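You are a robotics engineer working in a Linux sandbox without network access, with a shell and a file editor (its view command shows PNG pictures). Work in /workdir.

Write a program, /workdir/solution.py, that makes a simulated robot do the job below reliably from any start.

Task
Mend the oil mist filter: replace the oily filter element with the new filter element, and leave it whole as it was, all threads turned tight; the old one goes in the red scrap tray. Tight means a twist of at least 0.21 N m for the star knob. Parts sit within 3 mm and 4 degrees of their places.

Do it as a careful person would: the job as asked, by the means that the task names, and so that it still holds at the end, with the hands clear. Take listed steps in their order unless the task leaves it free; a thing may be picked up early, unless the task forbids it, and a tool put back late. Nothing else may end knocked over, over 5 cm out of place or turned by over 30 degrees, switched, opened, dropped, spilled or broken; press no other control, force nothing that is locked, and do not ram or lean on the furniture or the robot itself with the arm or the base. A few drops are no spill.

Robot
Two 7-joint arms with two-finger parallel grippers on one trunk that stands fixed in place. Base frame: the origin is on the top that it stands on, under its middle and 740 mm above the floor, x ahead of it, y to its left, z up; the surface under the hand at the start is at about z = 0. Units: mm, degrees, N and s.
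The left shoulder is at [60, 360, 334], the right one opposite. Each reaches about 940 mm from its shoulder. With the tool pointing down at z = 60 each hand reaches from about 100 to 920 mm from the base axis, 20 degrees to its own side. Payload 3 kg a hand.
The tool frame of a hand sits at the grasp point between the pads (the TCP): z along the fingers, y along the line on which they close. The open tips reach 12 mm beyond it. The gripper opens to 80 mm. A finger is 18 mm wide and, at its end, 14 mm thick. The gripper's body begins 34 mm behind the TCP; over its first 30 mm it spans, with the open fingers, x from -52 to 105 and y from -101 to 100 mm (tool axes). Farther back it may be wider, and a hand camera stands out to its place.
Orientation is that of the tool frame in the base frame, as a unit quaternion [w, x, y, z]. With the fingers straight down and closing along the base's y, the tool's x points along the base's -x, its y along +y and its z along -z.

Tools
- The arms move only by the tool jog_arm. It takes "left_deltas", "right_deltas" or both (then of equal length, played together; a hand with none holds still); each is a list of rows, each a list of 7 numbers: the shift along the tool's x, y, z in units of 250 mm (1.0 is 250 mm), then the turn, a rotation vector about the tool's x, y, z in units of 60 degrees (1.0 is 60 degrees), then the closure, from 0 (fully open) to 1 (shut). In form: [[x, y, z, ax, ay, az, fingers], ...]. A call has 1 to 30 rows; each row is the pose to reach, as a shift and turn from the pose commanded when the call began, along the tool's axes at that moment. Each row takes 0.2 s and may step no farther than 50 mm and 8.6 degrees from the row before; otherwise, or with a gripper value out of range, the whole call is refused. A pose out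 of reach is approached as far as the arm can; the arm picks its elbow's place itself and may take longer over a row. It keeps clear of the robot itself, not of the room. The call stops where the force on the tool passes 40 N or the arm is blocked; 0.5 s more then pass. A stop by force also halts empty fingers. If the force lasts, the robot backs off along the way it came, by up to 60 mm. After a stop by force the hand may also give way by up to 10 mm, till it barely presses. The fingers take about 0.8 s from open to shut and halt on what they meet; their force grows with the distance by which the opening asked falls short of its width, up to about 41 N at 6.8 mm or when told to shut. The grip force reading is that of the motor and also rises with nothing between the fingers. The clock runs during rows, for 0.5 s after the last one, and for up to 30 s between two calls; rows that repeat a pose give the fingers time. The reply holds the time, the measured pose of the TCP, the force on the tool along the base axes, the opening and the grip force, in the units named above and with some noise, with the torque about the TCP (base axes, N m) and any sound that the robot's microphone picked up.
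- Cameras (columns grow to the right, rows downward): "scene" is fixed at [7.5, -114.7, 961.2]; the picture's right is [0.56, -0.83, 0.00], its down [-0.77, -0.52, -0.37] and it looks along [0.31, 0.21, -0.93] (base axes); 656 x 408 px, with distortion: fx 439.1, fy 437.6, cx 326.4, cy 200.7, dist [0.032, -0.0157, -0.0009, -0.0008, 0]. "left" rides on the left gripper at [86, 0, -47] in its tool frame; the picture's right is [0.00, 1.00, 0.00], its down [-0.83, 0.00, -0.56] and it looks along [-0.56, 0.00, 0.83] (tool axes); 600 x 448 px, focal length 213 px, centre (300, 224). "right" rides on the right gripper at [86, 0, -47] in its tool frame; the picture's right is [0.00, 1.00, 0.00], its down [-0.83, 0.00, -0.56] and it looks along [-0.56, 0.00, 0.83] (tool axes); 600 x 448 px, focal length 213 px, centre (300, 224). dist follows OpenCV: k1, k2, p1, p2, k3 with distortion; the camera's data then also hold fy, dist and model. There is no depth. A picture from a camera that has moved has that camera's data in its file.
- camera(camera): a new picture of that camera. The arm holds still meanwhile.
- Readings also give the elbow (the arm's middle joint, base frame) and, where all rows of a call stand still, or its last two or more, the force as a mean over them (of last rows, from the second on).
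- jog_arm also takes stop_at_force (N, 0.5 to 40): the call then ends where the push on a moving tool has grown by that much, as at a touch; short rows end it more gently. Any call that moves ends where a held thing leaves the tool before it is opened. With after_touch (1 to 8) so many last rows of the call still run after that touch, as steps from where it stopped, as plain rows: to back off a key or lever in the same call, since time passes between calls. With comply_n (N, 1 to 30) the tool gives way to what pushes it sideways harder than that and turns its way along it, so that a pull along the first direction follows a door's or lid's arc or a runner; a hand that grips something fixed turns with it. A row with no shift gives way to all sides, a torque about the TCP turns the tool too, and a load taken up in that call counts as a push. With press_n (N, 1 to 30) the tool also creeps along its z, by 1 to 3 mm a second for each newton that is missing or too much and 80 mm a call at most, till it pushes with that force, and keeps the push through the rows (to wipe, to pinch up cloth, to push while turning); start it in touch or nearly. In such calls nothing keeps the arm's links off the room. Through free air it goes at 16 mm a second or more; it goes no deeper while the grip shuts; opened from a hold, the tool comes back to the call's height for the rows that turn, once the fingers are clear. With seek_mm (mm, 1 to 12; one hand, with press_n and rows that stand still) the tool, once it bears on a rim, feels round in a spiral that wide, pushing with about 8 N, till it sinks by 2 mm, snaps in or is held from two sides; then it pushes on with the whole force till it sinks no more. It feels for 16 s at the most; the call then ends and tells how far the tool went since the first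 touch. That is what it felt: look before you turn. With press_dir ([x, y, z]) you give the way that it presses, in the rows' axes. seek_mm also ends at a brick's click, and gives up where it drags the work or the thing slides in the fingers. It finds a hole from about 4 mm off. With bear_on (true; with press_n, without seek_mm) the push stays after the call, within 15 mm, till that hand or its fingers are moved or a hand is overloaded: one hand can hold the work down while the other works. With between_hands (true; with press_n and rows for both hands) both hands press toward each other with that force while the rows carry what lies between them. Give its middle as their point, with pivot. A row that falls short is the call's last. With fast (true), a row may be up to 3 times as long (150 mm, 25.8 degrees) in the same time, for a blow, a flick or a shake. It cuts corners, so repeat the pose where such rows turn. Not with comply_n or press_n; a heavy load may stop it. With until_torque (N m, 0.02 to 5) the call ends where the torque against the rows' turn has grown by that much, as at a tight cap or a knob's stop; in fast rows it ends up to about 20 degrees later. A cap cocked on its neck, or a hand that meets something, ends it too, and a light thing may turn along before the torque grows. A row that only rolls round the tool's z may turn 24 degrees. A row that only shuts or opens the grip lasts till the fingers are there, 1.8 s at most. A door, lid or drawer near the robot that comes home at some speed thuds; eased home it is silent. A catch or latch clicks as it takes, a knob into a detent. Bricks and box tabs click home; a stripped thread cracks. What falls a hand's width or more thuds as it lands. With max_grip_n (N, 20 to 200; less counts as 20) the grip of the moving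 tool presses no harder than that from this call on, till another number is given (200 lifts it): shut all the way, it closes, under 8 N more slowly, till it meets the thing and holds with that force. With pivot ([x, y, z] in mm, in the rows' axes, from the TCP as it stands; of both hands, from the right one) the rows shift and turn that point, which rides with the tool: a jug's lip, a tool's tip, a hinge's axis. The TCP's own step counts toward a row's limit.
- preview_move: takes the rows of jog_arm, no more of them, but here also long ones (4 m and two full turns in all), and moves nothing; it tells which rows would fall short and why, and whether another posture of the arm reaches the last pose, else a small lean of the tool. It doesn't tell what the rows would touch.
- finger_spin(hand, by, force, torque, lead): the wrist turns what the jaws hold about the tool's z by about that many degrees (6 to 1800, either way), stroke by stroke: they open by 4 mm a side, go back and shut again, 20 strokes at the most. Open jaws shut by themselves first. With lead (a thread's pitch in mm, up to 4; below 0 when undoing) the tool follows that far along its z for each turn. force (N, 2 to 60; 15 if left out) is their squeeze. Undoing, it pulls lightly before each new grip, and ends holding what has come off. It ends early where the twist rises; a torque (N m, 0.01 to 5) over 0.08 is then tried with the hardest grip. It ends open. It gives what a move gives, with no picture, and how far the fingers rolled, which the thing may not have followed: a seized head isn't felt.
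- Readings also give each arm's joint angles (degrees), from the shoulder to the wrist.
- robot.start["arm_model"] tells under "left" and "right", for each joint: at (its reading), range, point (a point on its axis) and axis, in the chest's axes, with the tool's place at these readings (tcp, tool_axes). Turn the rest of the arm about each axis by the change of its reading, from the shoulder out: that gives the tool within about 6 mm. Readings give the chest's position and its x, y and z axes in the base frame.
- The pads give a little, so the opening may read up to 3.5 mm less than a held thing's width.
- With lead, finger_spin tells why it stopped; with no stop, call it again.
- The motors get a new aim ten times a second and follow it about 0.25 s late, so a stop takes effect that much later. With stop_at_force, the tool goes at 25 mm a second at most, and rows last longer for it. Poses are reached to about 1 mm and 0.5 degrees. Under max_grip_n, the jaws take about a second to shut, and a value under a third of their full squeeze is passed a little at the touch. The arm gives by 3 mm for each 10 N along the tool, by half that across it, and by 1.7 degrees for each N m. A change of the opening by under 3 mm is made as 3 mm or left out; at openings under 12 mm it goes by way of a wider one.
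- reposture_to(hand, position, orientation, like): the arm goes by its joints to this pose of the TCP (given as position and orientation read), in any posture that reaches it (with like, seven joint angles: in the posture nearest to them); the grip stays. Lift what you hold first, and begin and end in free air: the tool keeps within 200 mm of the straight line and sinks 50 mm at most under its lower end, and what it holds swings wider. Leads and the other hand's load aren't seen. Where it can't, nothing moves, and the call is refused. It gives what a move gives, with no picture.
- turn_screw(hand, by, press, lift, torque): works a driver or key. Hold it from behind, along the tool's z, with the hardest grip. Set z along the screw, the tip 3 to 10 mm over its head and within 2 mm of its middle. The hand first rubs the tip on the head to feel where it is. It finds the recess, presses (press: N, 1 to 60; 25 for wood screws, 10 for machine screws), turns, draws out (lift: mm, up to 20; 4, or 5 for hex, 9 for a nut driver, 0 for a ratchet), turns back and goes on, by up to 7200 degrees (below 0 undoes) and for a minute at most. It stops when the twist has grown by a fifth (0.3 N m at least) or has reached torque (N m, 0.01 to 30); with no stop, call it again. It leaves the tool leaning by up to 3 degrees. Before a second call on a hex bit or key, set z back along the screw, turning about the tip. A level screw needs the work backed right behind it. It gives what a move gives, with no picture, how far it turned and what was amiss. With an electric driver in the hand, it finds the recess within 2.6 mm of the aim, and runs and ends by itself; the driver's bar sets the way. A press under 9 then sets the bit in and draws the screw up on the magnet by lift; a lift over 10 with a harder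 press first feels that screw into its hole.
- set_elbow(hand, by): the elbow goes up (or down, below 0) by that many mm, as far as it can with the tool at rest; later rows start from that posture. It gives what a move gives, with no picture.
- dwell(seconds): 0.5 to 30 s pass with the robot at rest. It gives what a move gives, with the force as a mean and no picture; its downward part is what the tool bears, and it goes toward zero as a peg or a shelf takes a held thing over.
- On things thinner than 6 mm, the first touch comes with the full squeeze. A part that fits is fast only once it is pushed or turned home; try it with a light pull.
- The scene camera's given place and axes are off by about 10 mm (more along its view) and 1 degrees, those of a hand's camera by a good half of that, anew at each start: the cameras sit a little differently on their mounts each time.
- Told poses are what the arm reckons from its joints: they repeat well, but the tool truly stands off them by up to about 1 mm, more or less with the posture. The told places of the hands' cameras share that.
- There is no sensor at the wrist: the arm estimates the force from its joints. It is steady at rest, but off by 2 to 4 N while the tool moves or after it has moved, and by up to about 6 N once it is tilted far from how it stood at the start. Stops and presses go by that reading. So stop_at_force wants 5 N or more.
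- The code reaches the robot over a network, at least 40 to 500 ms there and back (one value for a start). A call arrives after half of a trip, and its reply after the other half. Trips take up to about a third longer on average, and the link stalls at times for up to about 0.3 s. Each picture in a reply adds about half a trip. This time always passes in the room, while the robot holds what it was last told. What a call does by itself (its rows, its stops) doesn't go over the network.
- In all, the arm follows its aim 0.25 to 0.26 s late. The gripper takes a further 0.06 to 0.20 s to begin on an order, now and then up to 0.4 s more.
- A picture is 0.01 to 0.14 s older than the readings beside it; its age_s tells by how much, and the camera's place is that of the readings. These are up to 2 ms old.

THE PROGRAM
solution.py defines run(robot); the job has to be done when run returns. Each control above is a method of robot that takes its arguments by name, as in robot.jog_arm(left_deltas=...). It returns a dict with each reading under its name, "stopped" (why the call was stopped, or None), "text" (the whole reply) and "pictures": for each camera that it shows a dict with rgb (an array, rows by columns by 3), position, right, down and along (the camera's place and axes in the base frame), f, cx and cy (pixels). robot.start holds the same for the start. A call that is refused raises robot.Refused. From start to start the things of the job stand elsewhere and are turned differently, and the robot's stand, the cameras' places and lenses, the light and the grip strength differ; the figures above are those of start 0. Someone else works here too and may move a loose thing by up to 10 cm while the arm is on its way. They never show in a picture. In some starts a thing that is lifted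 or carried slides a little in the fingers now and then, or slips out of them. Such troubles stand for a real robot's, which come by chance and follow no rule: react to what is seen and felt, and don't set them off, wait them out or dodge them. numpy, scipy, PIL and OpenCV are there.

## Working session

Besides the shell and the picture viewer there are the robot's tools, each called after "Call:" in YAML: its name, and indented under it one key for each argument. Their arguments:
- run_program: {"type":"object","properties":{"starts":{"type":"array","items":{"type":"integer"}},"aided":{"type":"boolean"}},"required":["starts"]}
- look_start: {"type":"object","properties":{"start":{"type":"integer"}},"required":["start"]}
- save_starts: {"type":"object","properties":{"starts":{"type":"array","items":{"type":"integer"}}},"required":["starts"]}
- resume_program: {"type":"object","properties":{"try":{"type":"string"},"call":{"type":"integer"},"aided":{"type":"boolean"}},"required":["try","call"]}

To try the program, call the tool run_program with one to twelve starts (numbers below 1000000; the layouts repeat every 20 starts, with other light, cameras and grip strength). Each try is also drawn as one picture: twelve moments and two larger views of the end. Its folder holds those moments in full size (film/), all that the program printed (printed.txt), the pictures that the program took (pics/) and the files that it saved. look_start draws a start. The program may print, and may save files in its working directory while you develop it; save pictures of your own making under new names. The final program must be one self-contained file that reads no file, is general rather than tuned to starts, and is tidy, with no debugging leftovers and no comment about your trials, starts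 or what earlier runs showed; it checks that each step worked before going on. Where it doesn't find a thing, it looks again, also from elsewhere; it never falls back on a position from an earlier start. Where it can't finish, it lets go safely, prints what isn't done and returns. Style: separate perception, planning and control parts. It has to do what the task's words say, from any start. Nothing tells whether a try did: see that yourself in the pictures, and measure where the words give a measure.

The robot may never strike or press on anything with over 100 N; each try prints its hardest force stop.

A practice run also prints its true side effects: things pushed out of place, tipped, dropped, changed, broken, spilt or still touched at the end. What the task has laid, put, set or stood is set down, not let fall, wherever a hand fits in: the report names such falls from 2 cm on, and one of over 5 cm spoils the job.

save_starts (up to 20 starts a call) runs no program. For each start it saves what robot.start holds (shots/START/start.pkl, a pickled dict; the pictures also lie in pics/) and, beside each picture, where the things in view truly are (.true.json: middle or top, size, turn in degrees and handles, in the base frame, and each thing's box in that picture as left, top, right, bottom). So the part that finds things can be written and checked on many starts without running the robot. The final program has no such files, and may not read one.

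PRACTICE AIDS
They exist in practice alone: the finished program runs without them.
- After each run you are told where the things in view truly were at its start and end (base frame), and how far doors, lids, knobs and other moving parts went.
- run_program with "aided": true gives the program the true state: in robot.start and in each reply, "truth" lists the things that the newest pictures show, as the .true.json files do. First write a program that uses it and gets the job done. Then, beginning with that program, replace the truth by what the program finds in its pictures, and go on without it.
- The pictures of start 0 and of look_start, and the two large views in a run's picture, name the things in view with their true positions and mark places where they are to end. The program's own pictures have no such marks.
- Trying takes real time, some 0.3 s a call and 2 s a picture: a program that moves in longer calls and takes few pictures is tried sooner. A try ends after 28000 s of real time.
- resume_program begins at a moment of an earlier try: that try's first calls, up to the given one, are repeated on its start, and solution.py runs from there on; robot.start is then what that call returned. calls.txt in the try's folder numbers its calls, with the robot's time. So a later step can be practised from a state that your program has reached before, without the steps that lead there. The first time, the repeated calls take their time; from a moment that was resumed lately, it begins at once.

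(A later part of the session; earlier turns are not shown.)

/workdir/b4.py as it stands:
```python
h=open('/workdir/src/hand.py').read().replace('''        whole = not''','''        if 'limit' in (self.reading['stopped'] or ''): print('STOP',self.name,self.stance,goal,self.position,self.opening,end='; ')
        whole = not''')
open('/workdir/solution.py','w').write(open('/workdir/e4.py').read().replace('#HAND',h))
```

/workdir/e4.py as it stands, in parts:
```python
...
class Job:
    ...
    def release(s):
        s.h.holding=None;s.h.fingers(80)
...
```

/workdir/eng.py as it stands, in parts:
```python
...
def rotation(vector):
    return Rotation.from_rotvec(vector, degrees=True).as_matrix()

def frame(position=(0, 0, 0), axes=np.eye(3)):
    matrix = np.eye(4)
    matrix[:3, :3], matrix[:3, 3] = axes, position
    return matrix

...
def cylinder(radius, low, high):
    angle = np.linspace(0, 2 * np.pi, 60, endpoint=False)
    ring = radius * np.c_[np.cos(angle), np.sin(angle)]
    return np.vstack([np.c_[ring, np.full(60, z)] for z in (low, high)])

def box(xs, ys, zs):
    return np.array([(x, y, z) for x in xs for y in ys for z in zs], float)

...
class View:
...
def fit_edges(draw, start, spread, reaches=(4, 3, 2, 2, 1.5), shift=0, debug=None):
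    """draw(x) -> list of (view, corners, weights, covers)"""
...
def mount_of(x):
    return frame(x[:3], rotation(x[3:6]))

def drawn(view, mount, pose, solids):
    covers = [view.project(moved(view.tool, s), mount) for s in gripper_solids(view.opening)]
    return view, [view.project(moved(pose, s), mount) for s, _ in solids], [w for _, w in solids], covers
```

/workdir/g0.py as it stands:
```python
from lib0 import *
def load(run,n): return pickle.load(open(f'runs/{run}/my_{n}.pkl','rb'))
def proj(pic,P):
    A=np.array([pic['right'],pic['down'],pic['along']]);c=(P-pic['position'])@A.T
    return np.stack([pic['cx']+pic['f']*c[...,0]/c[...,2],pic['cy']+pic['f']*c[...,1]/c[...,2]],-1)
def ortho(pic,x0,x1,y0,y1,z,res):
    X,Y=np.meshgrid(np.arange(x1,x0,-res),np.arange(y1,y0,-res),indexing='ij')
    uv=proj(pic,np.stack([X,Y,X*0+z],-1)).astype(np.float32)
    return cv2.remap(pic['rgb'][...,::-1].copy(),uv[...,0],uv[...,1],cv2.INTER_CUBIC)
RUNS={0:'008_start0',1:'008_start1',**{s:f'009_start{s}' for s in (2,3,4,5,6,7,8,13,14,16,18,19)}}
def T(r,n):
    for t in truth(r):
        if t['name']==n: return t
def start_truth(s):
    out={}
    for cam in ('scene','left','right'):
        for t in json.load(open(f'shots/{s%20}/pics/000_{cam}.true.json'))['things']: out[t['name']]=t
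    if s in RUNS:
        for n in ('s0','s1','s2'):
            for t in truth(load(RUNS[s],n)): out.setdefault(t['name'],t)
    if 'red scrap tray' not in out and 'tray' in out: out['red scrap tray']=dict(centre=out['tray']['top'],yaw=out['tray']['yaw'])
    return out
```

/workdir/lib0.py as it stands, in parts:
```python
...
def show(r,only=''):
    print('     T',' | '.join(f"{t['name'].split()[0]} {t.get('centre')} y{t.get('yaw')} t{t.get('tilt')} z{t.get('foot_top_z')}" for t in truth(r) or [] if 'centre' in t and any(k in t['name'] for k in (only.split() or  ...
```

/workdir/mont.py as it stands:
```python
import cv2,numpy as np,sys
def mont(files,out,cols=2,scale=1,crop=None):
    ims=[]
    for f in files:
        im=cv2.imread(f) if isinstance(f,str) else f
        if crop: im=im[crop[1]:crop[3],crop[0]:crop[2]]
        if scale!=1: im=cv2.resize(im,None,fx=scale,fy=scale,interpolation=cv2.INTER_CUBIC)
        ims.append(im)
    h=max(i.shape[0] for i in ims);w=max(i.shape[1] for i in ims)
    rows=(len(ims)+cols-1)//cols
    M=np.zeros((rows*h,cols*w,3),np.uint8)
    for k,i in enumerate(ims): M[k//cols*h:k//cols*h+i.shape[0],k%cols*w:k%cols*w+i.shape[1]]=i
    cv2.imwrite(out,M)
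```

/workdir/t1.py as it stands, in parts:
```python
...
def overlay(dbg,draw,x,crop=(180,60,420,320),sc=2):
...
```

```bash
cd /workdir
cat > g1.py <<'E'
from g0 import *
from mont import *
import glob,os
def files(run,pat=''): return sorted(glob.glob(f'runs/{run}/my_*{pat}*.pkl'))
def ld(f): return pickle.load(open(f,'rb'))
def pic(r): return r['pictures'][r['hand']]
def img(r,g=0.7): return (255*(pic(r)['rgb'][...,::-1]/255.)**g).astype(np.uint8)
def info(f,only=''):
    r=ld(f);a=r['arm'];h=r['hand'];print(os.path.basename(f),h,a['time_s'],a[h+'_position'],a[h+'_width'],a[h+'_ft_force'],a[h+'_joint angles'],[l[:150] for l in a['text'].split('\n') if not l.startswith(('left_','right_','chest','time_s','left joints','right joints'))])
    if only: show(r,only)
    return r
E
python -c "
from g1 import *
I=[]
for f in files('020_start10','dome')[:6]: I.append(img(info(f,'dome')))
for f in files('020_start13','disc')[-4:]+files('020_start13')[-2:]: I.append(img(info(f)))
mont(I[2:10],'v/a.png',4,1,crop=(100,60,500,400))
"; sed -n '95,110p' runs/020_start10/calls.txt | tr '\n' '|'
```

```text
my_014_dome_top.pkl right 163.6 [309.8, 49.6, 164.7] 80.1 [0.2, -0.2, -1.0] [33.0, 5.0, 25.3, 141.2, -3.7, 34.2, 2.6] ['head pan, tilt: [8.9, 67.4]']
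     T filter [310.0, 50.0, 72.0] y-90.0 t0 z[34.0, 110.0]
my_015_dome_grip.pkl right 167.5 [310.2, 50.1, 99.9] 56.4 [1.0, -1.5, 1.2] [35.1, 15.1, 21.7, 141.1, -13.0, 25.3, 9.2] ['head pan, tilt: [8.9, 67.4]']
     T filter [310.0, 50.0, 72.0] y-90.0 t0 z[34.0, 110.0]
my_016_dome_lift.pkl right 170.3 [309.6, 49.6, 201.0] 56.4 [0.9, 1.1, -0.8] [32.4, -0.1, 26.3, 140.3, 0.1, 39.6, -0.1] ['head pan, tilt: [8.9, 67.4]']
     T filter [309.0, 50.0, 173.0] y-90.0 t0 z[135.0, 211.0]
my_017_dome_over.pkl right 174.7 [170.4, -15.7, 200.8] 56.7 [0.6, -0.1, 0.6] [44.7, -22.2, 30.4, 161.1, 17.5, 39.4, -102.6] ['head pan, tilt: [8.9, 67.4]']
     T filter [171.0, -16.0, 173.0] y14.0 t0 z[135.0, 211.0]
my_018_dome_down.pkl right 178.9 [169.9, -14.7, 66.0] 56.7 [0.5, 0.4, 0.9] [39.8, 9.2, 27.0, 161.3, -21.5, 11.2, -74.5] ['head pan, tilt: [8.9, 67.4]', "stopped in row 6 (right hand): the force on the tool changed by as much as was asked; the commanded pose now lies on the row's line, as far along as t"]
     T filter [170.0, -15.0, 38.0] y14.0 t0 z[0.0, 76.0]
my_019_dome_left.pkl right 184.1 [169.6, -14.8, 164.6] 79.5 [0.1, 0.9, -1.6] [39.3, -15.9, 36.8, 162.1, 17.8, 32.0, -102.3] ['head pan, tilt: [8.9, 67.4]']
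     T filter [174.0, -5.0, 137.0] y14.0 t2 z[98.0, 176.0]
my_024_disc_down.pkl right 240.8 [140.1, -30.0, 20.4] 15.8 [0.6, 0.9, 0.2] [49.0, 19.3, 14.1, 158.2, -57.5, 5.6, -61.8] ["stopped in row 6 (right hand): the force on the tool changed by as much as was asked; the commanded pose now lies on the row's line, as far along as t"]
my_025_disc_left.pkl right 248.1 [139.6, -30.0, 165.2] 79.9 [0.1, 2.5, -1.3] [34.4, -23.9, 49.3, 165.1, 32.0, 35.5, -127.4] []
my_044_disc_hov.pkl right 392.7 [140.4, -30.1, 165.2] 79.9 [0.6, 2.6, -1.0] [-69.5, 21.2, 140.0, 165.8, -25.3, 33.3, -147.3] []
my_045_disc_near.pkl right 395.1 [139.8, -30.1, 66.4] 79.9 [0.9, 3.0, -0.8] [-59.6, -7.7, 143.2, 164.9, 26.9, 10.0, -183.9] []
my_044_disc_hov.pkl right 392.7 [140.4, -30.1, 165.2] 79.9 [0.6, 2.6, -1.0] [-69.5, 21.2, 140.0, 165.8, -25.3, 33.3, -147.3] []
my_045_disc_near.pkl right 395.1 [139.8, -30.1, 66.4] 79.9 [0.9, 3.0, -0.8] [-59.6, -7.7, 143.2, 164.9, 26.9, 10.0, -183.9] []
95 153.5 s camera|96 155.2 s jog_arm|97 157.2 s jog_arm|98 158.3 s jog_arm|99 159.1 s reposture_to|100 159.2 s camera|101 161.6 s jog_arm|102 162.6 s jog_arm|103 163.6 s jog_arm|104 163.8 s camera|105 166.1 s jog_arm|106 167.5 s jog_arm|107 167.6 s camera|108 170.3 s jog_arm|109 170.4 s camera|110 170.7 s preview_move|
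```

View /workdir/v/a.png

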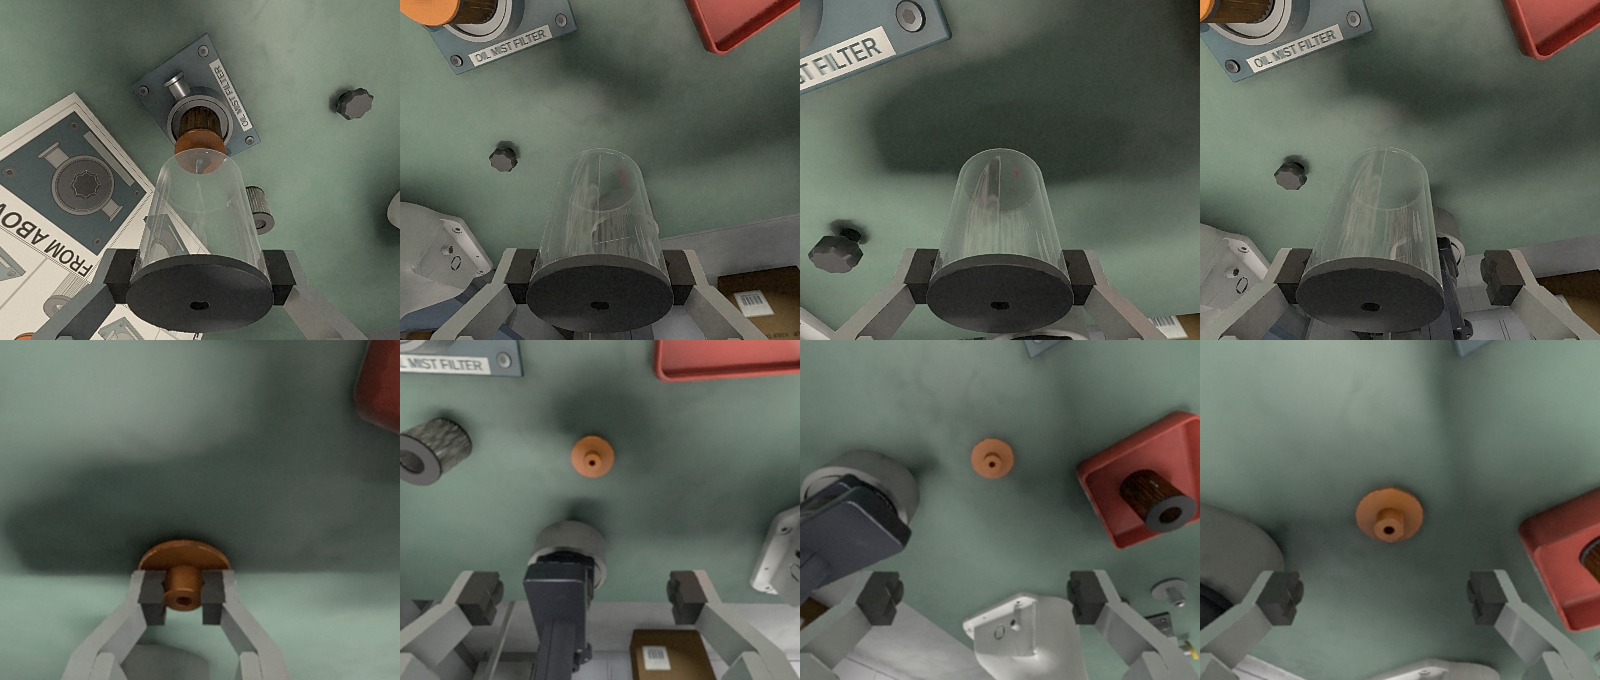

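```bash
cd /workdir
cat > t2.py <<'E'
from g1 import *
from eng import *
from t1 import overlay
import time
R2=sorted(glob.glob('runs/019_*')+glob.glob('runs/020_*'));R2=[os.path.basename(r) for r in R2]
D0=dict(px=49,py=69,ph=8,lx0=-48.8,lx1=-36.8,ly=44.5,lr=29,lz0=106.5,br=35,bz=39,kr=16.5,kz=123)
def filt(d,knob=True):
    return ([(cylinder(d['kr']+1,121,135),0),(cylinder(8,110,121),0)] if knob else [])+[(cylinder(d['lr'],d['lz0'],110),1),(cylinder(28.5,39,107),0),(cylinder(d['br'],7,d['bz']),0),(box((-13,13),(-57,57),(10,33)),0),
      (box((d['lx0'],d['lx1']),(-d['ly'],d['ly']),(d['ph'],)),1),(box((-d['px'],d['px']),(-d['py'],d['py']),(0,d['ph'])),1)]
if __name__=='__main__':
  A=[];CAL={}
  for run in R2:
    rs=[ld(f) for f in files(run,'_c[0-4]')];c=np.array(start_truth(int(run.split('start')[1]))['filter dome']['centre'])
    for hand in ('right','left'):
      use=[View(pic(r),80) for r in rs if r['hand']==hand]
      if not use: continue
      S=filt(D0,hand=='right')
      if hand=='left': continue
      def draw(x): return [drawn(v,mount_of(x),frame((x[6],x[7],0),rotation((0,0,x[8]))),S) for v in use]
      dbg={}
      x,sup=fit_edges(draw,[0]*6+[c[0]+3,c[1]-3,0],[6]*3+[1]*3+[10,10,5],shift=16,reaches=(5,4,3,2,2,1.5),debug=dbg)
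      keys=list(D0)[:8]
      def draw2(x):
        S=filt({**D0,**{k:D0[k]+v for k,v in zip(keys,x[9:])}})
        return [drawn(v,mount_of(x),frame((x[6],x[7],0),rotation((0,0,x[8]))),S) for v in use]
      x2,sup2=fit_edges(draw2,list(x)+[0]*len(keys),[6]*3+[1]*3+[10,10,5]+[2]*len(keys),reaches=(3,3,2,2,1.5),debug=dbg)
      d=np.array([D0[k] for k in keys])+x2[9:];A.append(d);CAL[run]=x
      print(run,x[:6],x[6:9]-[c[0],c[1],0],round(sup,2),round(sup2,2),(x2-np.r_[x,[0]*8])[:3],d)
  print(np.median(A,0),np.std(A,0),dbg['sigma']);pickle.dump(CAL,open('cal.pkl','wb'))
E
python t2.py
```

```text
019_start1 [ 1.14  3.54 -5.73  0.06  0.17  0.05] [-0.45  0.01  0.12] 0.88 0.89 [ 0.31 -1.02 -3.3 ] [ 49.45  70.97   7.37 -49.83 -37.42  45.56  29.51 105.99]
019_start18 [-2.06  5.85  0.92  0.39 -0.41 -0.19] [0.16 0.16 0.17] 0.86 0.89 [ 0.06 -0.85 -2.88] [ 49.97  70.47   6.96 -49.7  -37.57  45.45  29.55 105.78]
019_start5 [-2.12  8.95 -5.93  0.36  0.46  0.42] [ 0.19  0.31 -0.32] 0.95 0.96 [-0.05 -0.24 -0.95] [ 48.97  69.44   8.25 -49.25 -37.25  44.97  29.1  106.11]
019_start6 [-0.15  0.41 -0.01  0.21  0.41  0.45] [0.14 0.72 0.19] 0.86 0.89 [ 0.14 -0.84 -3.07] [ 49.94  70.7    6.03 -49.96 -37.54  45.71  29.53 105.69]
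020_start10 [ 0.45 -5.48 -7.12  0.47 -0.12 -0.3 ] [-0.14  0.33 -0.08] 0.85 0.92 [-0.34 -1.67 -2.75] [ 49.23  70.42   7.38 -49.64 -37.63  45.09  29.54 105.7 ]
020_start11 [ 1.29  2.8   3.99 -0.17 -0.06  0.  ] [-0.56  0.41 -0.23] 0.88 0.89 [ 0.44 -0.89 -2.33] [ 49.22  69.99   7.89 -49.61 -37.44  45.23  29.43 106.02]
020_start12 [  3.57   4.12 -10.03  -0.4    0.35  -0.05] [-0.33 -0.7   0.22] 0.84 0.84 [-0.08 -0.72 -2.58] [ 49.25  70.59   7.45 -49.86 -37.23  45.42  29.25 105.82]
020_start13 [ 6.73  0.98 -5.67 -0.54  0.4   0.09] [ 0.46 -0.49  0.18] 0.87 0.9 [ 0.44 -0.9  -2.45] [ 49.63  70.14   7.85 -49.59 -37.19  45.32  29.38 106.05]
020_start14 [  0.29  -3.77 -17.21  -0.24   0.36   0.09] [-0.16  0.14  0.49] 0.87 0.92 [-0.24 -1.53 -3.02] [ 49.32  70.56   7.4  -49.84 -37.46  45.43  29.41 105.58]
020_start15 [-0.72  0.74 -1.51 -0.3  -0.51 -0.07] [-0.    0.48  0.01] 0.88 0.93 [ 0.01 -1.57 -3.66] [ 49.71  70.72   7.19 -49.66 -37.77  45.32  29.78 105.81]
020_start16 [-3.23 -3.04  3.16 -0.18 -0.69  0.44] [-0.33  0.38  0.07] 0.89 0.9 [ 0.99 -0.7  -1.29] [ 48.9   69.59   7.91 -49.28 -37.12  45.02  29.22 106.2 ]
020_start17 [-6.56 -0.38 -3.01 -0.44  0.2   0.55] [ 0.1   0.16 -0.53] 0.9 0.92 [ 0.05 -0.83 -1.31] [ 49.09  69.49   7.66 -49.22 -37.41  44.86  29.25 105.88]
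020_start3 [-3.44  1.78 -3.42 -0.66  0.14  0.31] [-0.23 -0.1   0.29] 0.84 0.88 [ 0.02 -0.63 -2.86] [ 49.54  70.51   6.99 -49.85 -37.49  45.52  29.49 106.23]
020_start4 [-2.13 -4.07  0.78  0.24 -0.32 -0.12] [ 0.26 -0.68  0.38] 0.89 0.93 [-0.16 -1.37 -3.34] [ 49.47  70.6    7.12 -49.64 -37.7   45.36  29.66 105.98]
020_start8 [-0.57 -0.55  1.07 -0.43  0.33  0.29] [0.56 0.24 0.23] 0.86 0.91 [ 0.29 -1.32 -3.51] [ 49.65  70.84   7.02 -49.74 -37.55  45.53  29.7  105.95]
020_start9 [ 3.63  1.91 -0.29  0.02  0.51 -0.03] [-0.57  0.39  0.51] 0.92 0.9 [-0.14 -0.13  0.63] [ 48.45  68.64   8.32 -48.65 -36.94  44.36  28.91 106.34]
[ 49.39  70.49   7.39 -49.65 -37.45  45.34  29.46 105.96] [0.38 0.62 0.55 0.32 0.22 0.32 0.22 0.21] [1.41 0.38 0.98 0.12 0.54 0.79 0.05 0.04 0.95 0.32 0.4  0.6  0.29 0.24 0.3  0.22 0.41]
```

```bash
cd /workdir && python -c "
from g1 import *
I=[]
for n in ['_c2','knob_free','knob_lift','knob_left','dome_top','dome_grip','disc_top','disc_grip','disc_lift','old_top','new_hov','new_near','new_lift','new_rod','new_on','disc_near']:
    I.append(img(ld(files('020_start10',n)[0])))
mont(I,'v/a.png',4,2,crop=(200,160,400,400))
"
```

```text
(no output)
```

View /workdir/v/a.png

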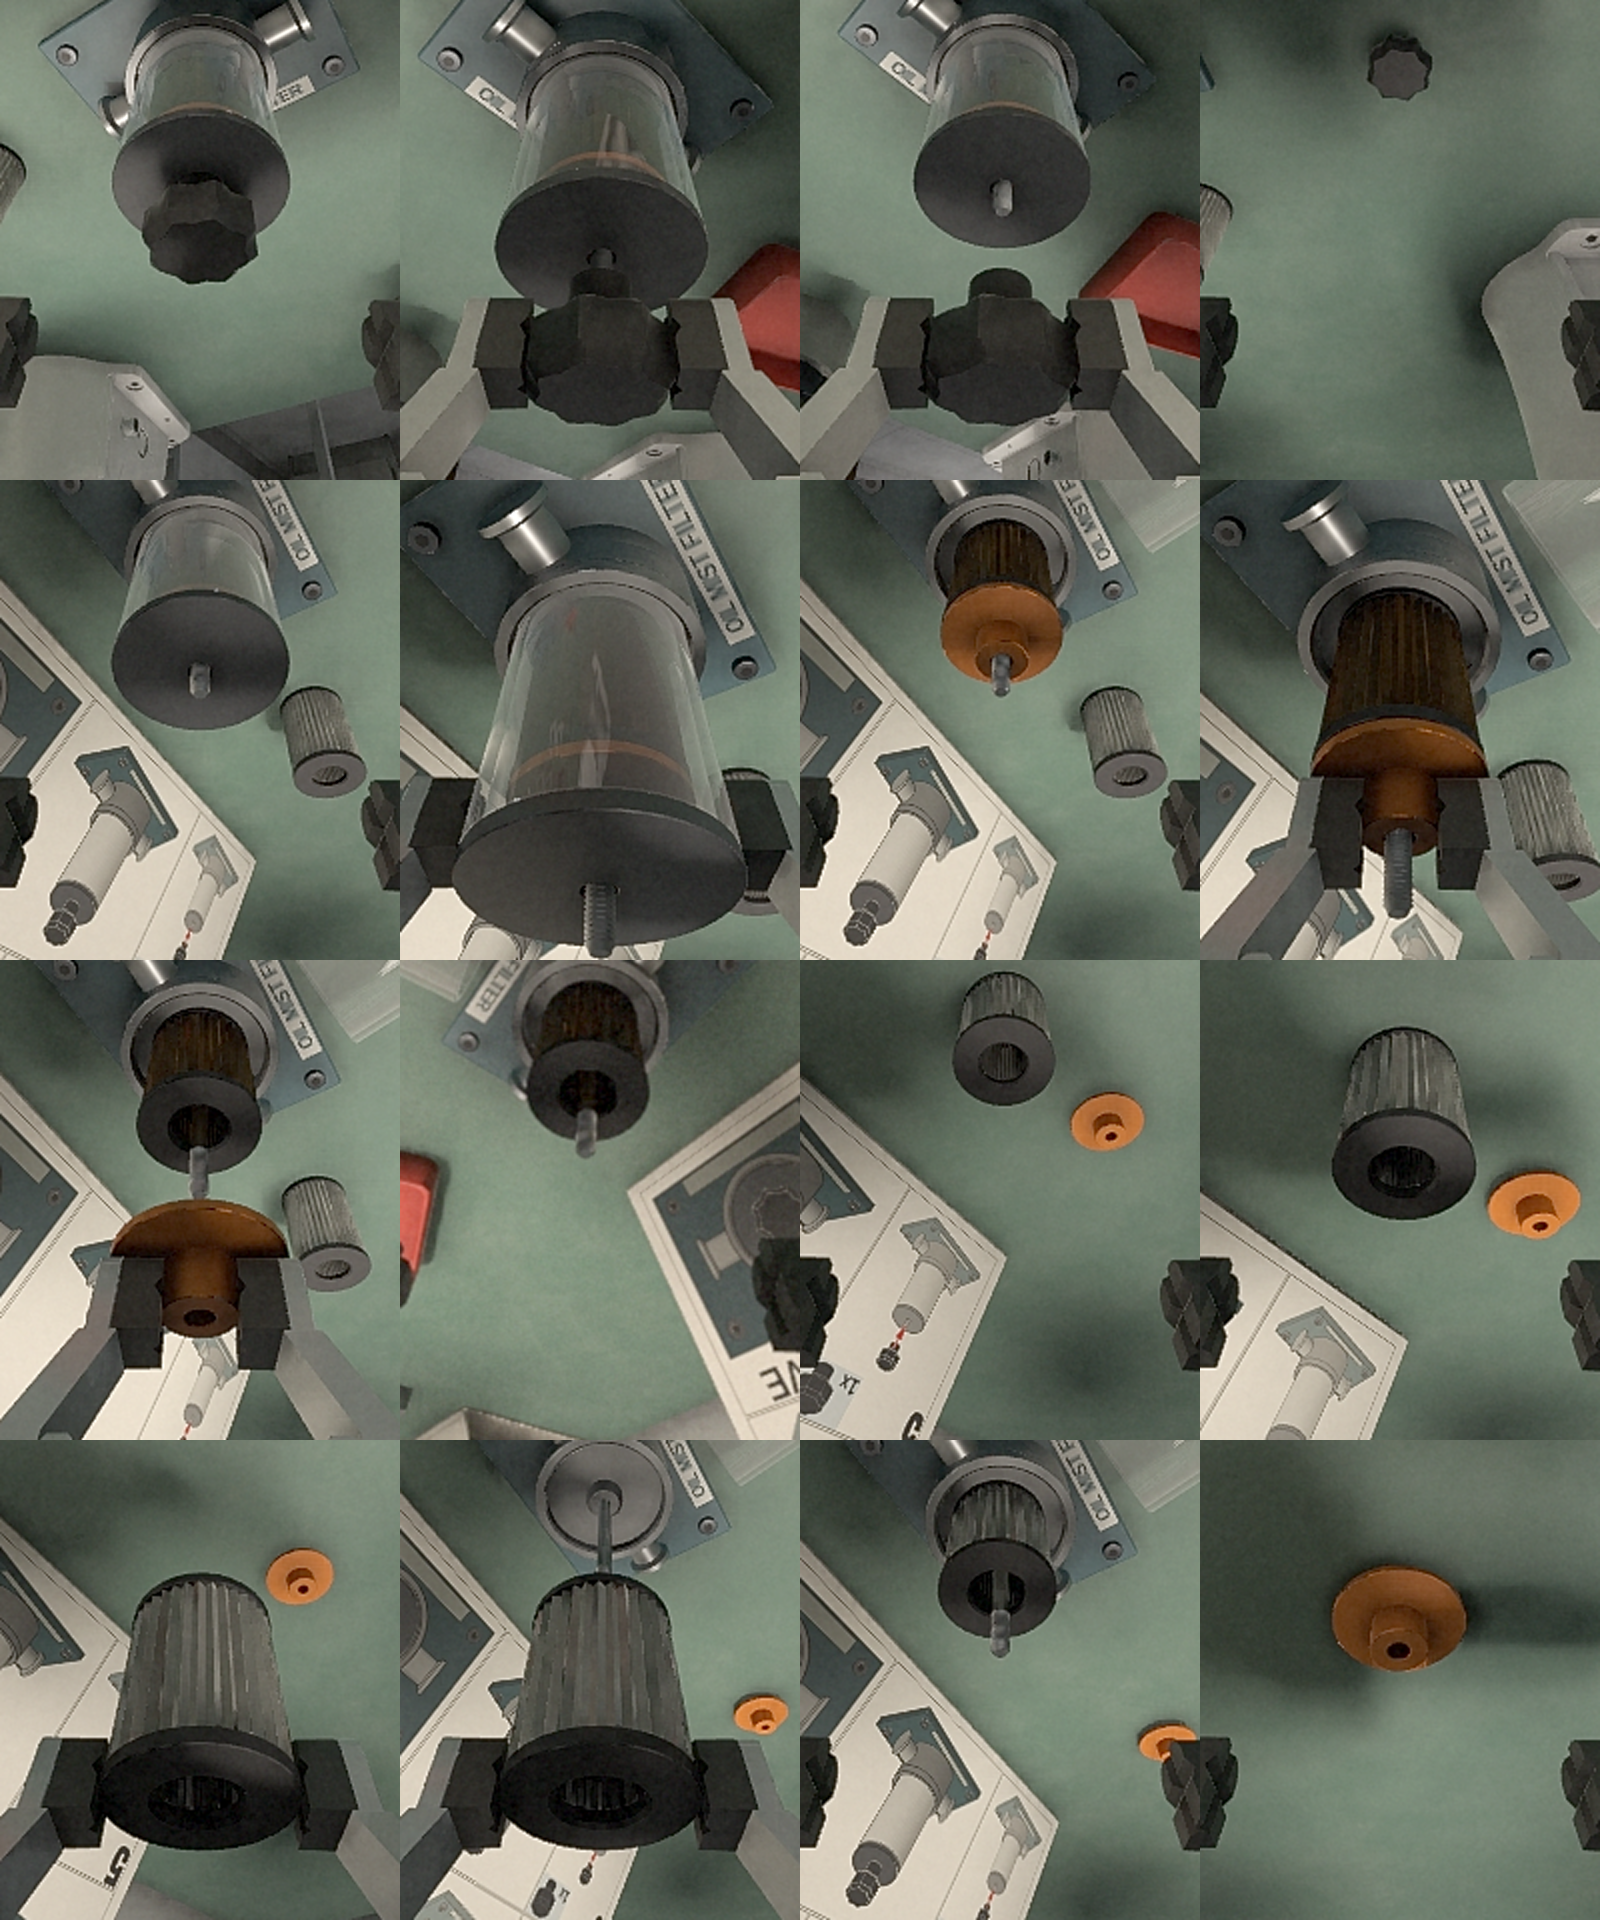

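```bash
cd /workdir && cat > t3.py <<'E'
from t2 import *
CAL=pickle.load(open('cal.pkl','rb'))
def V(run,n,k=0):
    r=ld(files(run,n)[k]);return View(pic(r),r['arm'][r['hand']+'_width'])
A=[]
for run in R2:
    far=[V(run,n) for n in '_s0 _s1 _s2 _c0 _c1 _c2 _c3 _c4'.split()];top=V(run,'dome_top');grip=V(run,'dome_grip');free=V(run,'knob_free')
    keys=list(D0)[:8]
    def draw(x):
        d={**D0,**{k:D0[k]+v for k,v in zip(keys,x[11:])}};S=filt(d);m=mount_of(x);F=frame((x[6],x[7],0),rotation((0,0,x[8])))
        rod=[(cylinder(3.5,110,121),0)];S2=rod+filt(d,False)
        S3=[(s+[x[9],x[10],0] if i<3 else s,w*(3 if i==1 else 1)) for i,(s,w) in enumerate(S2)]
        S4=[(cylinder(18,130,147),0),(cylinder(9,110,131),0)]+S2
        return [drawn(v,m,F,S) for v in far]+[drawn(top,m,F,S2),drawn(grip,m,F,S3),drawn(free,m,F,S4)]
    dbg={}
    x,sup=fit_edges(draw,list(CAL[run])+[0]*10,[6]*3+[1]*3+[10,10,5,1,1]+[2]*8,reaches=(5,4,3,2,2,1.5),debug=dbg)
    d=np.array([D0[k] for k in keys])+x[11:];A.append(np.r_[x[:6],d])
    print(run[4:],x[:6],(x[:9]-CAL[run])[[0,1,2,6,7]],x[9:11],round(sup,2),d)
    if run=='020_start10': o=overlay(dbg,draw,x,(180,60,420,420))
print(np.mean(A,0),np.std(A,0),dbg['sigma'],sep='\n')
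mont(o[7:],'v/a.png',4)
E
python t3.py
```

```text
start1 [ 1.24  3.69 -4.39  0.06  0.14 -0.07] [0.1  0.15 1.33 0.08 0.1 ] [0.53 0.32] 0.84 [ 49.13  69.51   8.71 -48.5  -36.49  44.4   28.48 106.04]
start18 [-1.76  5.83  2.36  0.35 -0.49 -0.11] [ 0.3  -0.02  1.44 -0.06  0.04] [-0.08 -0.1 ] 0.87 [ 48.83  68.17   9.64 -48.14 -36.5   44.13  28.59 106.34]
start5 [-2.65  8.88 -6.13  0.33  0.68  0.05] [-0.53 -0.07 -0.2  -0.01 -0.07] [0.94 0.57] 0.91 [ 48.8   69.04   9.07 -48.96 -37.11  44.72  28.94 106.36]
start6 [-0.15  0.24  1.66  0.17  0.42  0.49] [-0.01 -0.17  1.67  0.23 -0.05] [0.15 0.13] 0.85 [ 48.53  68.18   9.42 -48.24 -36.53  44.25  28.52 105.89]
start10 [-0.81 -5.98 -6.16  0.34  0.31 -0.54] [-1.26 -0.5   0.95  0.14 -0.19] [0.65 0.57] 0.9 [ 48.38  68.35   9.16 -48.57 -37.01  44.24  28.73 105.77]
start11 [ 0.85  2.77  4.97 -0.19  0.13 -0.25] [-0.44 -0.03  0.98  0.14 -0.14] [0.62 0.23] 0.88 [ 48.75  68.6    9.05 -48.59 -36.77  44.38  28.64 105.91]
start12 [  3.5    3.83 -10.36  -0.47   0.4   -0.08] [-0.07 -0.29 -0.33  0.1  -0.07] [0.06 1.25] 0.85 [ 49.06  69.4    8.44 -49.17 -36.89  44.92  28.82 106.05]
start13 [ 6.96  0.69 -5.42 -0.62  0.33  0.26] [ 0.22 -0.29  0.26  0.14 -0.04] [-0.43  0.26] 0.87 [ 49.02  68.84   8.68 -48.88 -36.9   44.66  28.75 105.72]
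start14 [  0.79  -4.28 -16.96  -0.36   0.21   0.36] [ 0.5  -0.51  0.26  0.08 -0.08] [0.43 1.02] 0.9 [ 48.77  68.87   8.72 -48.86 -36.89  44.68  28.73 105.58]
start15 [-0.99  0.86  0.43 -0.31 -0.42 -0.19] [-0.26  0.13  1.94 -0.03  0.04] [ 0.21 -0.27] 0.9 [ 48.63  67.92   9.62 -47.89 -36.46  43.84  28.54 106.33]
start16 [-3.28 -3.08  4.57 -0.17 -0.67  0.34] [-0.06 -0.04  1.41 -0.03 -0.01] [0.9  0.22] 0.9 [ 48.38  68.49   8.96 -48.43 -36.62  44.32  28.58 105.77]
start17 [-7.37 -0.53 -1.71 -0.52  0.53  0.13] [-0.81 -0.15  1.3   0.01 -0.02] [-0.19  0.34] 0.89 [ 48.6   68.28   9.31 -48.3  -36.81  44.14  28.7  106.08]
start3 [-3.33  1.63 -2.59 -0.68  0.13  0.4 ] [ 0.11 -0.15  0.83  0.11 -0.05] [0.1  0.58] 0.84 [ 48.76  68.7    8.93 -48.67 -36.84  44.51  28.65 105.97]
start4 [-2.16 -4.36  1.34  0.14 -0.31 -0.06] [-0.03 -0.28  0.56 -0.02 -0.1 ] [-0.54  1.24] 0.9 [ 48.65  68.59   8.91 -48.45 -36.88  44.21  28.76 106.04]
start8 [ 0.02 -0.4   2.92 -0.41  0.12  0.47] [ 0.59  0.15  1.85  0.04 -0.11] [-0.67  0.51] 0.87 [ 49.32  68.33   9.03 -48.09 -36.36  44.16  28.49 106.22]
start9 [3.82 1.96 1.17 0.01 0.41 0.23] [ 0.19  0.05  1.46  0.06 -0.04] [0.53 0.1 ] 0.9 [ 48.58  68.24   9.47 -48.25 -36.78  44.01  28.67 106.24]
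[ -0.33   0.74  -2.14  -0.15   0.12   0.09  48.76  68.59   9.07 -48.5  -36.74  44.35  28.66 106.02]
[3.25 3.8  5.71 0.34 0.38 0.28 0.26 0.43 0.34 0.34 0.21 0.28 0.12 0.23]
[0.11 0.14 0.2  0.04 0.04 0.05 0.04 0.03 0.08 0.14 0.2  0.11 0.13 0.25 0.11 0.1  0.14 0.06 0.18]
```

View /workdir/v/a.png

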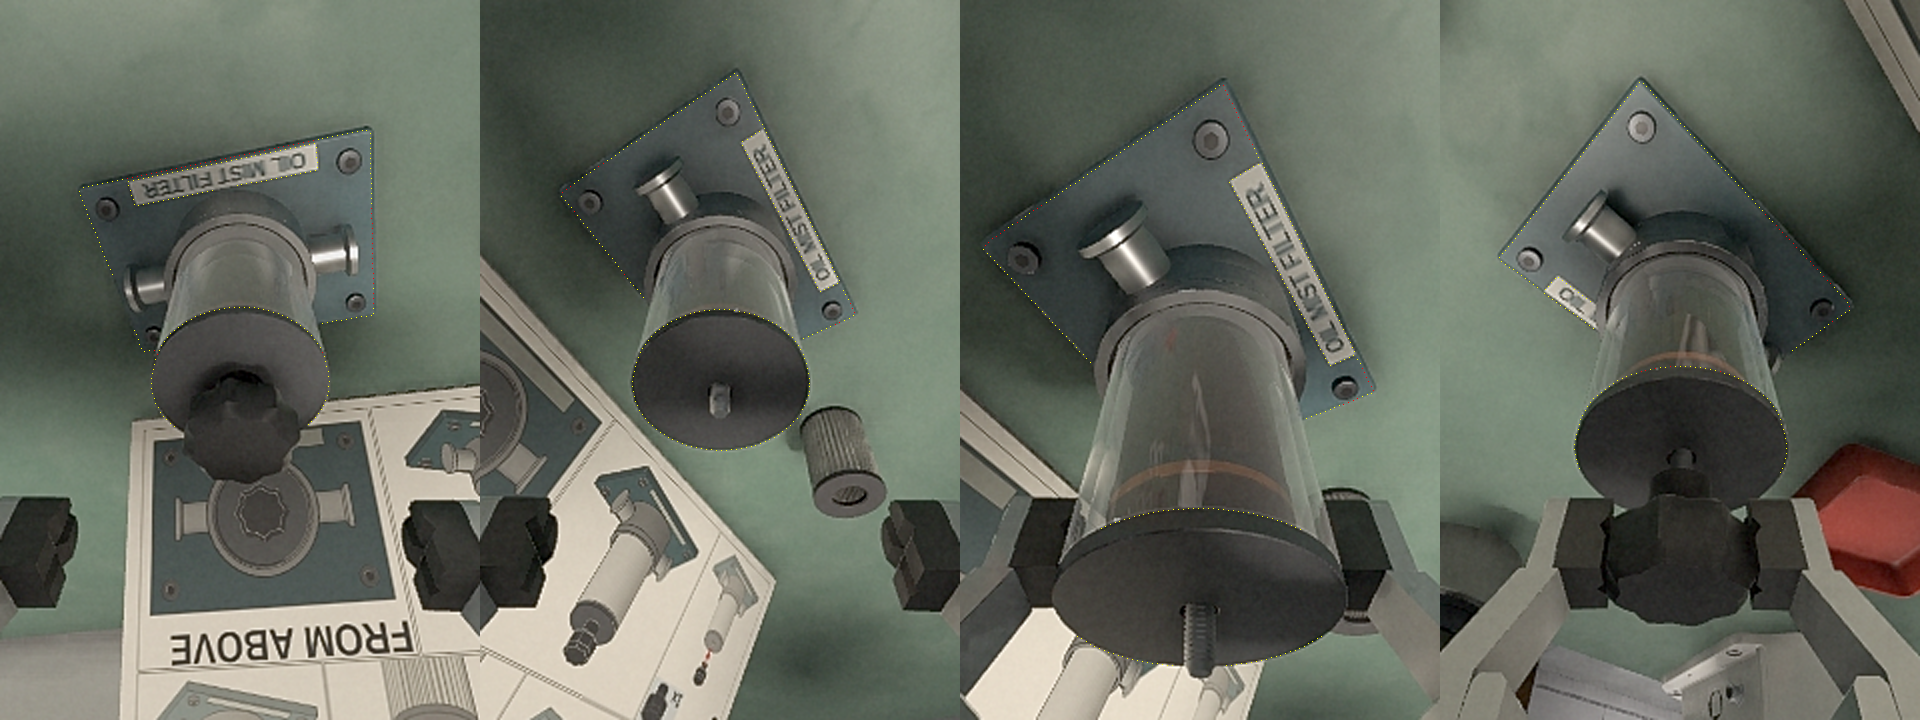

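```bash
cd /workdir && cat > t4.py <<'E'
from t2 import *
CAL=pickle.load(open('cal.pkl','rb'))
D0.update(px=49,py=69,ph=9,lx0=-48.5,lx1=-36.7,ly=44.4,lr=28.8,lz0=106)
def V(run,n,k=0):
    r=ld(files(run,n)[k]);v=View(pic(r),r['arm'][r['hand']+'_width']);v.r=r;return v
def cal(run):
    far=[V(run,n) for n in '_s0 _s1 _s2 _c0 _c1 _c2 _c3 _c4'.split()];top=V(run,'dome_top');grip=V(run,'dome_grip');free=V(run,'knob_free')
    S=filt(D0);S2=[(cylinder(3.5,110,121),0)]+filt(D0,False);S4=[(cylinder(18,130,147),0),(cylinder(9,110,131),0)]+S2
    def draw(x):
        m=mount_of(x);F=frame((x[6],x[7],0),rotation((0,0,x[8])))
        S3=[(s+[x[9],x[10],0] if i<3 else s,w*(3 if i==1 else 1)) for i,(s,w) in enumerate(S2)]
        return [drawn(v,m,F,S) for v in far]+[drawn(top,m,F,S2),drawn(grip,m,F,S3),drawn(free,m,F,S4)]
    return fit_edges(draw,list(CAL[run])+[0]*2,[6]*3+[1]*3+[10,10,5,.5,.5],reaches=(5,4,3,2,2,1.5))[0]
if not os.path.exists('cal2.pkl'): pickle.dump({r:cal(r) for r in R2},open('cal2.pkl','wb'))
C2=pickle.load(open('cal2.pkl','rb'))
def head(r,r2,z0,z1,z2): return np.vstack([cylinder(r,z0,z1),cylinder(r2,z1,z2)])
M=dict(knob=(lambda d:[(head(d[0],d[1],d[2],d[3],26),1),(cylinder(d[4],0,12),1)],[15.8,14.5,12,24,7.5],'star knob',26),
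 disc=(lambda d:[(cylinder(d[4],20,20),1),(cylinder(d[0],8,20),1),(cylinder(d[1],d[2],d[3]),1),(cylinder(9,0,5),0)],[9,22,5,8,3.3],'pressure disc',20),
 new=(lambda d:[(cylinder(d[3],56,56),1),(cylinder(d[0],d[1],56),1),(cylinder(d[2],3,53),1),(cylinder(d[0],0,3),1)],[22,53,21,10],'new filter element',56),
 dome=(lambda d:[(cylinder(d[0],d[1],76),1),(cylinder(d[2],0,72),1)],[29,72,29],'filter dome',76))
if __name__=='__main__':
  I=[]
  for k,(mod,d0,name,H) in M.items():
    A=[]
    for run in R2:
        try: vs=[V(run,k+n,-1) for n in ('_hov','_near','_grip','_lift')]
        except IndexError: continue
        if vs[0].r['hand']!='right' or run in('020_start10','020_start13') and k in('dome','disc'): continue
        m=mount_of(C2[run]);c=np.array(T(vs[1].r,name)['centre'])
        def draw(x):
            S=mod(x[4:]);g=frame((x[2],x[3],0))
            return [drawn(v,m,p,S) for v,p in zip(vs,[frame((x[0],x[1],0))]*2+[g,vs[3].tool@np.linalg.inv(vs[2].tool)@g])]
        dbg={};x,sup=fit_edges(draw,[*c[:2],*c[:2],*d0],[2]*4+[1.5]*len(d0),reaches=(4,3,3,2,2,1.5),debug=dbg);A.append([*(x[:2]-c[:2]),*x[4:],sup])
        if run=='020_start17': I+=overlay(dbg,draw,x,(210,140,390,380))
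    print(k,len(A),np.mean(A,0),np.std(A,0))
  mont(I,'v/a.png',4)
E
python t4.py
```

```text
knob 13 [-0.19 -0.46 15.71 14.02 13.03 23.66  7.44  0.71] [0.66 0.47 0.24 0.49 1.3  0.4  0.4  0.08]
disc 11 [ 0.19  0.3   8.9  22.39  5.17  7.54  3.24  0.89] [0.55 0.4  0.1  0.14 0.43 0.27 0.11 0.04]
new 12 [-0.01 -0.3  21.89 52.43 21.61 10.58  0.81] [0.5  0.57 0.14 0.23 0.14 0.4  0.03]
dome 13 [ 0.09 -0.28 28.78 72.22 29.37  0.97] [0.44 0.62 0.15 0.25 0.15 0.02]
```

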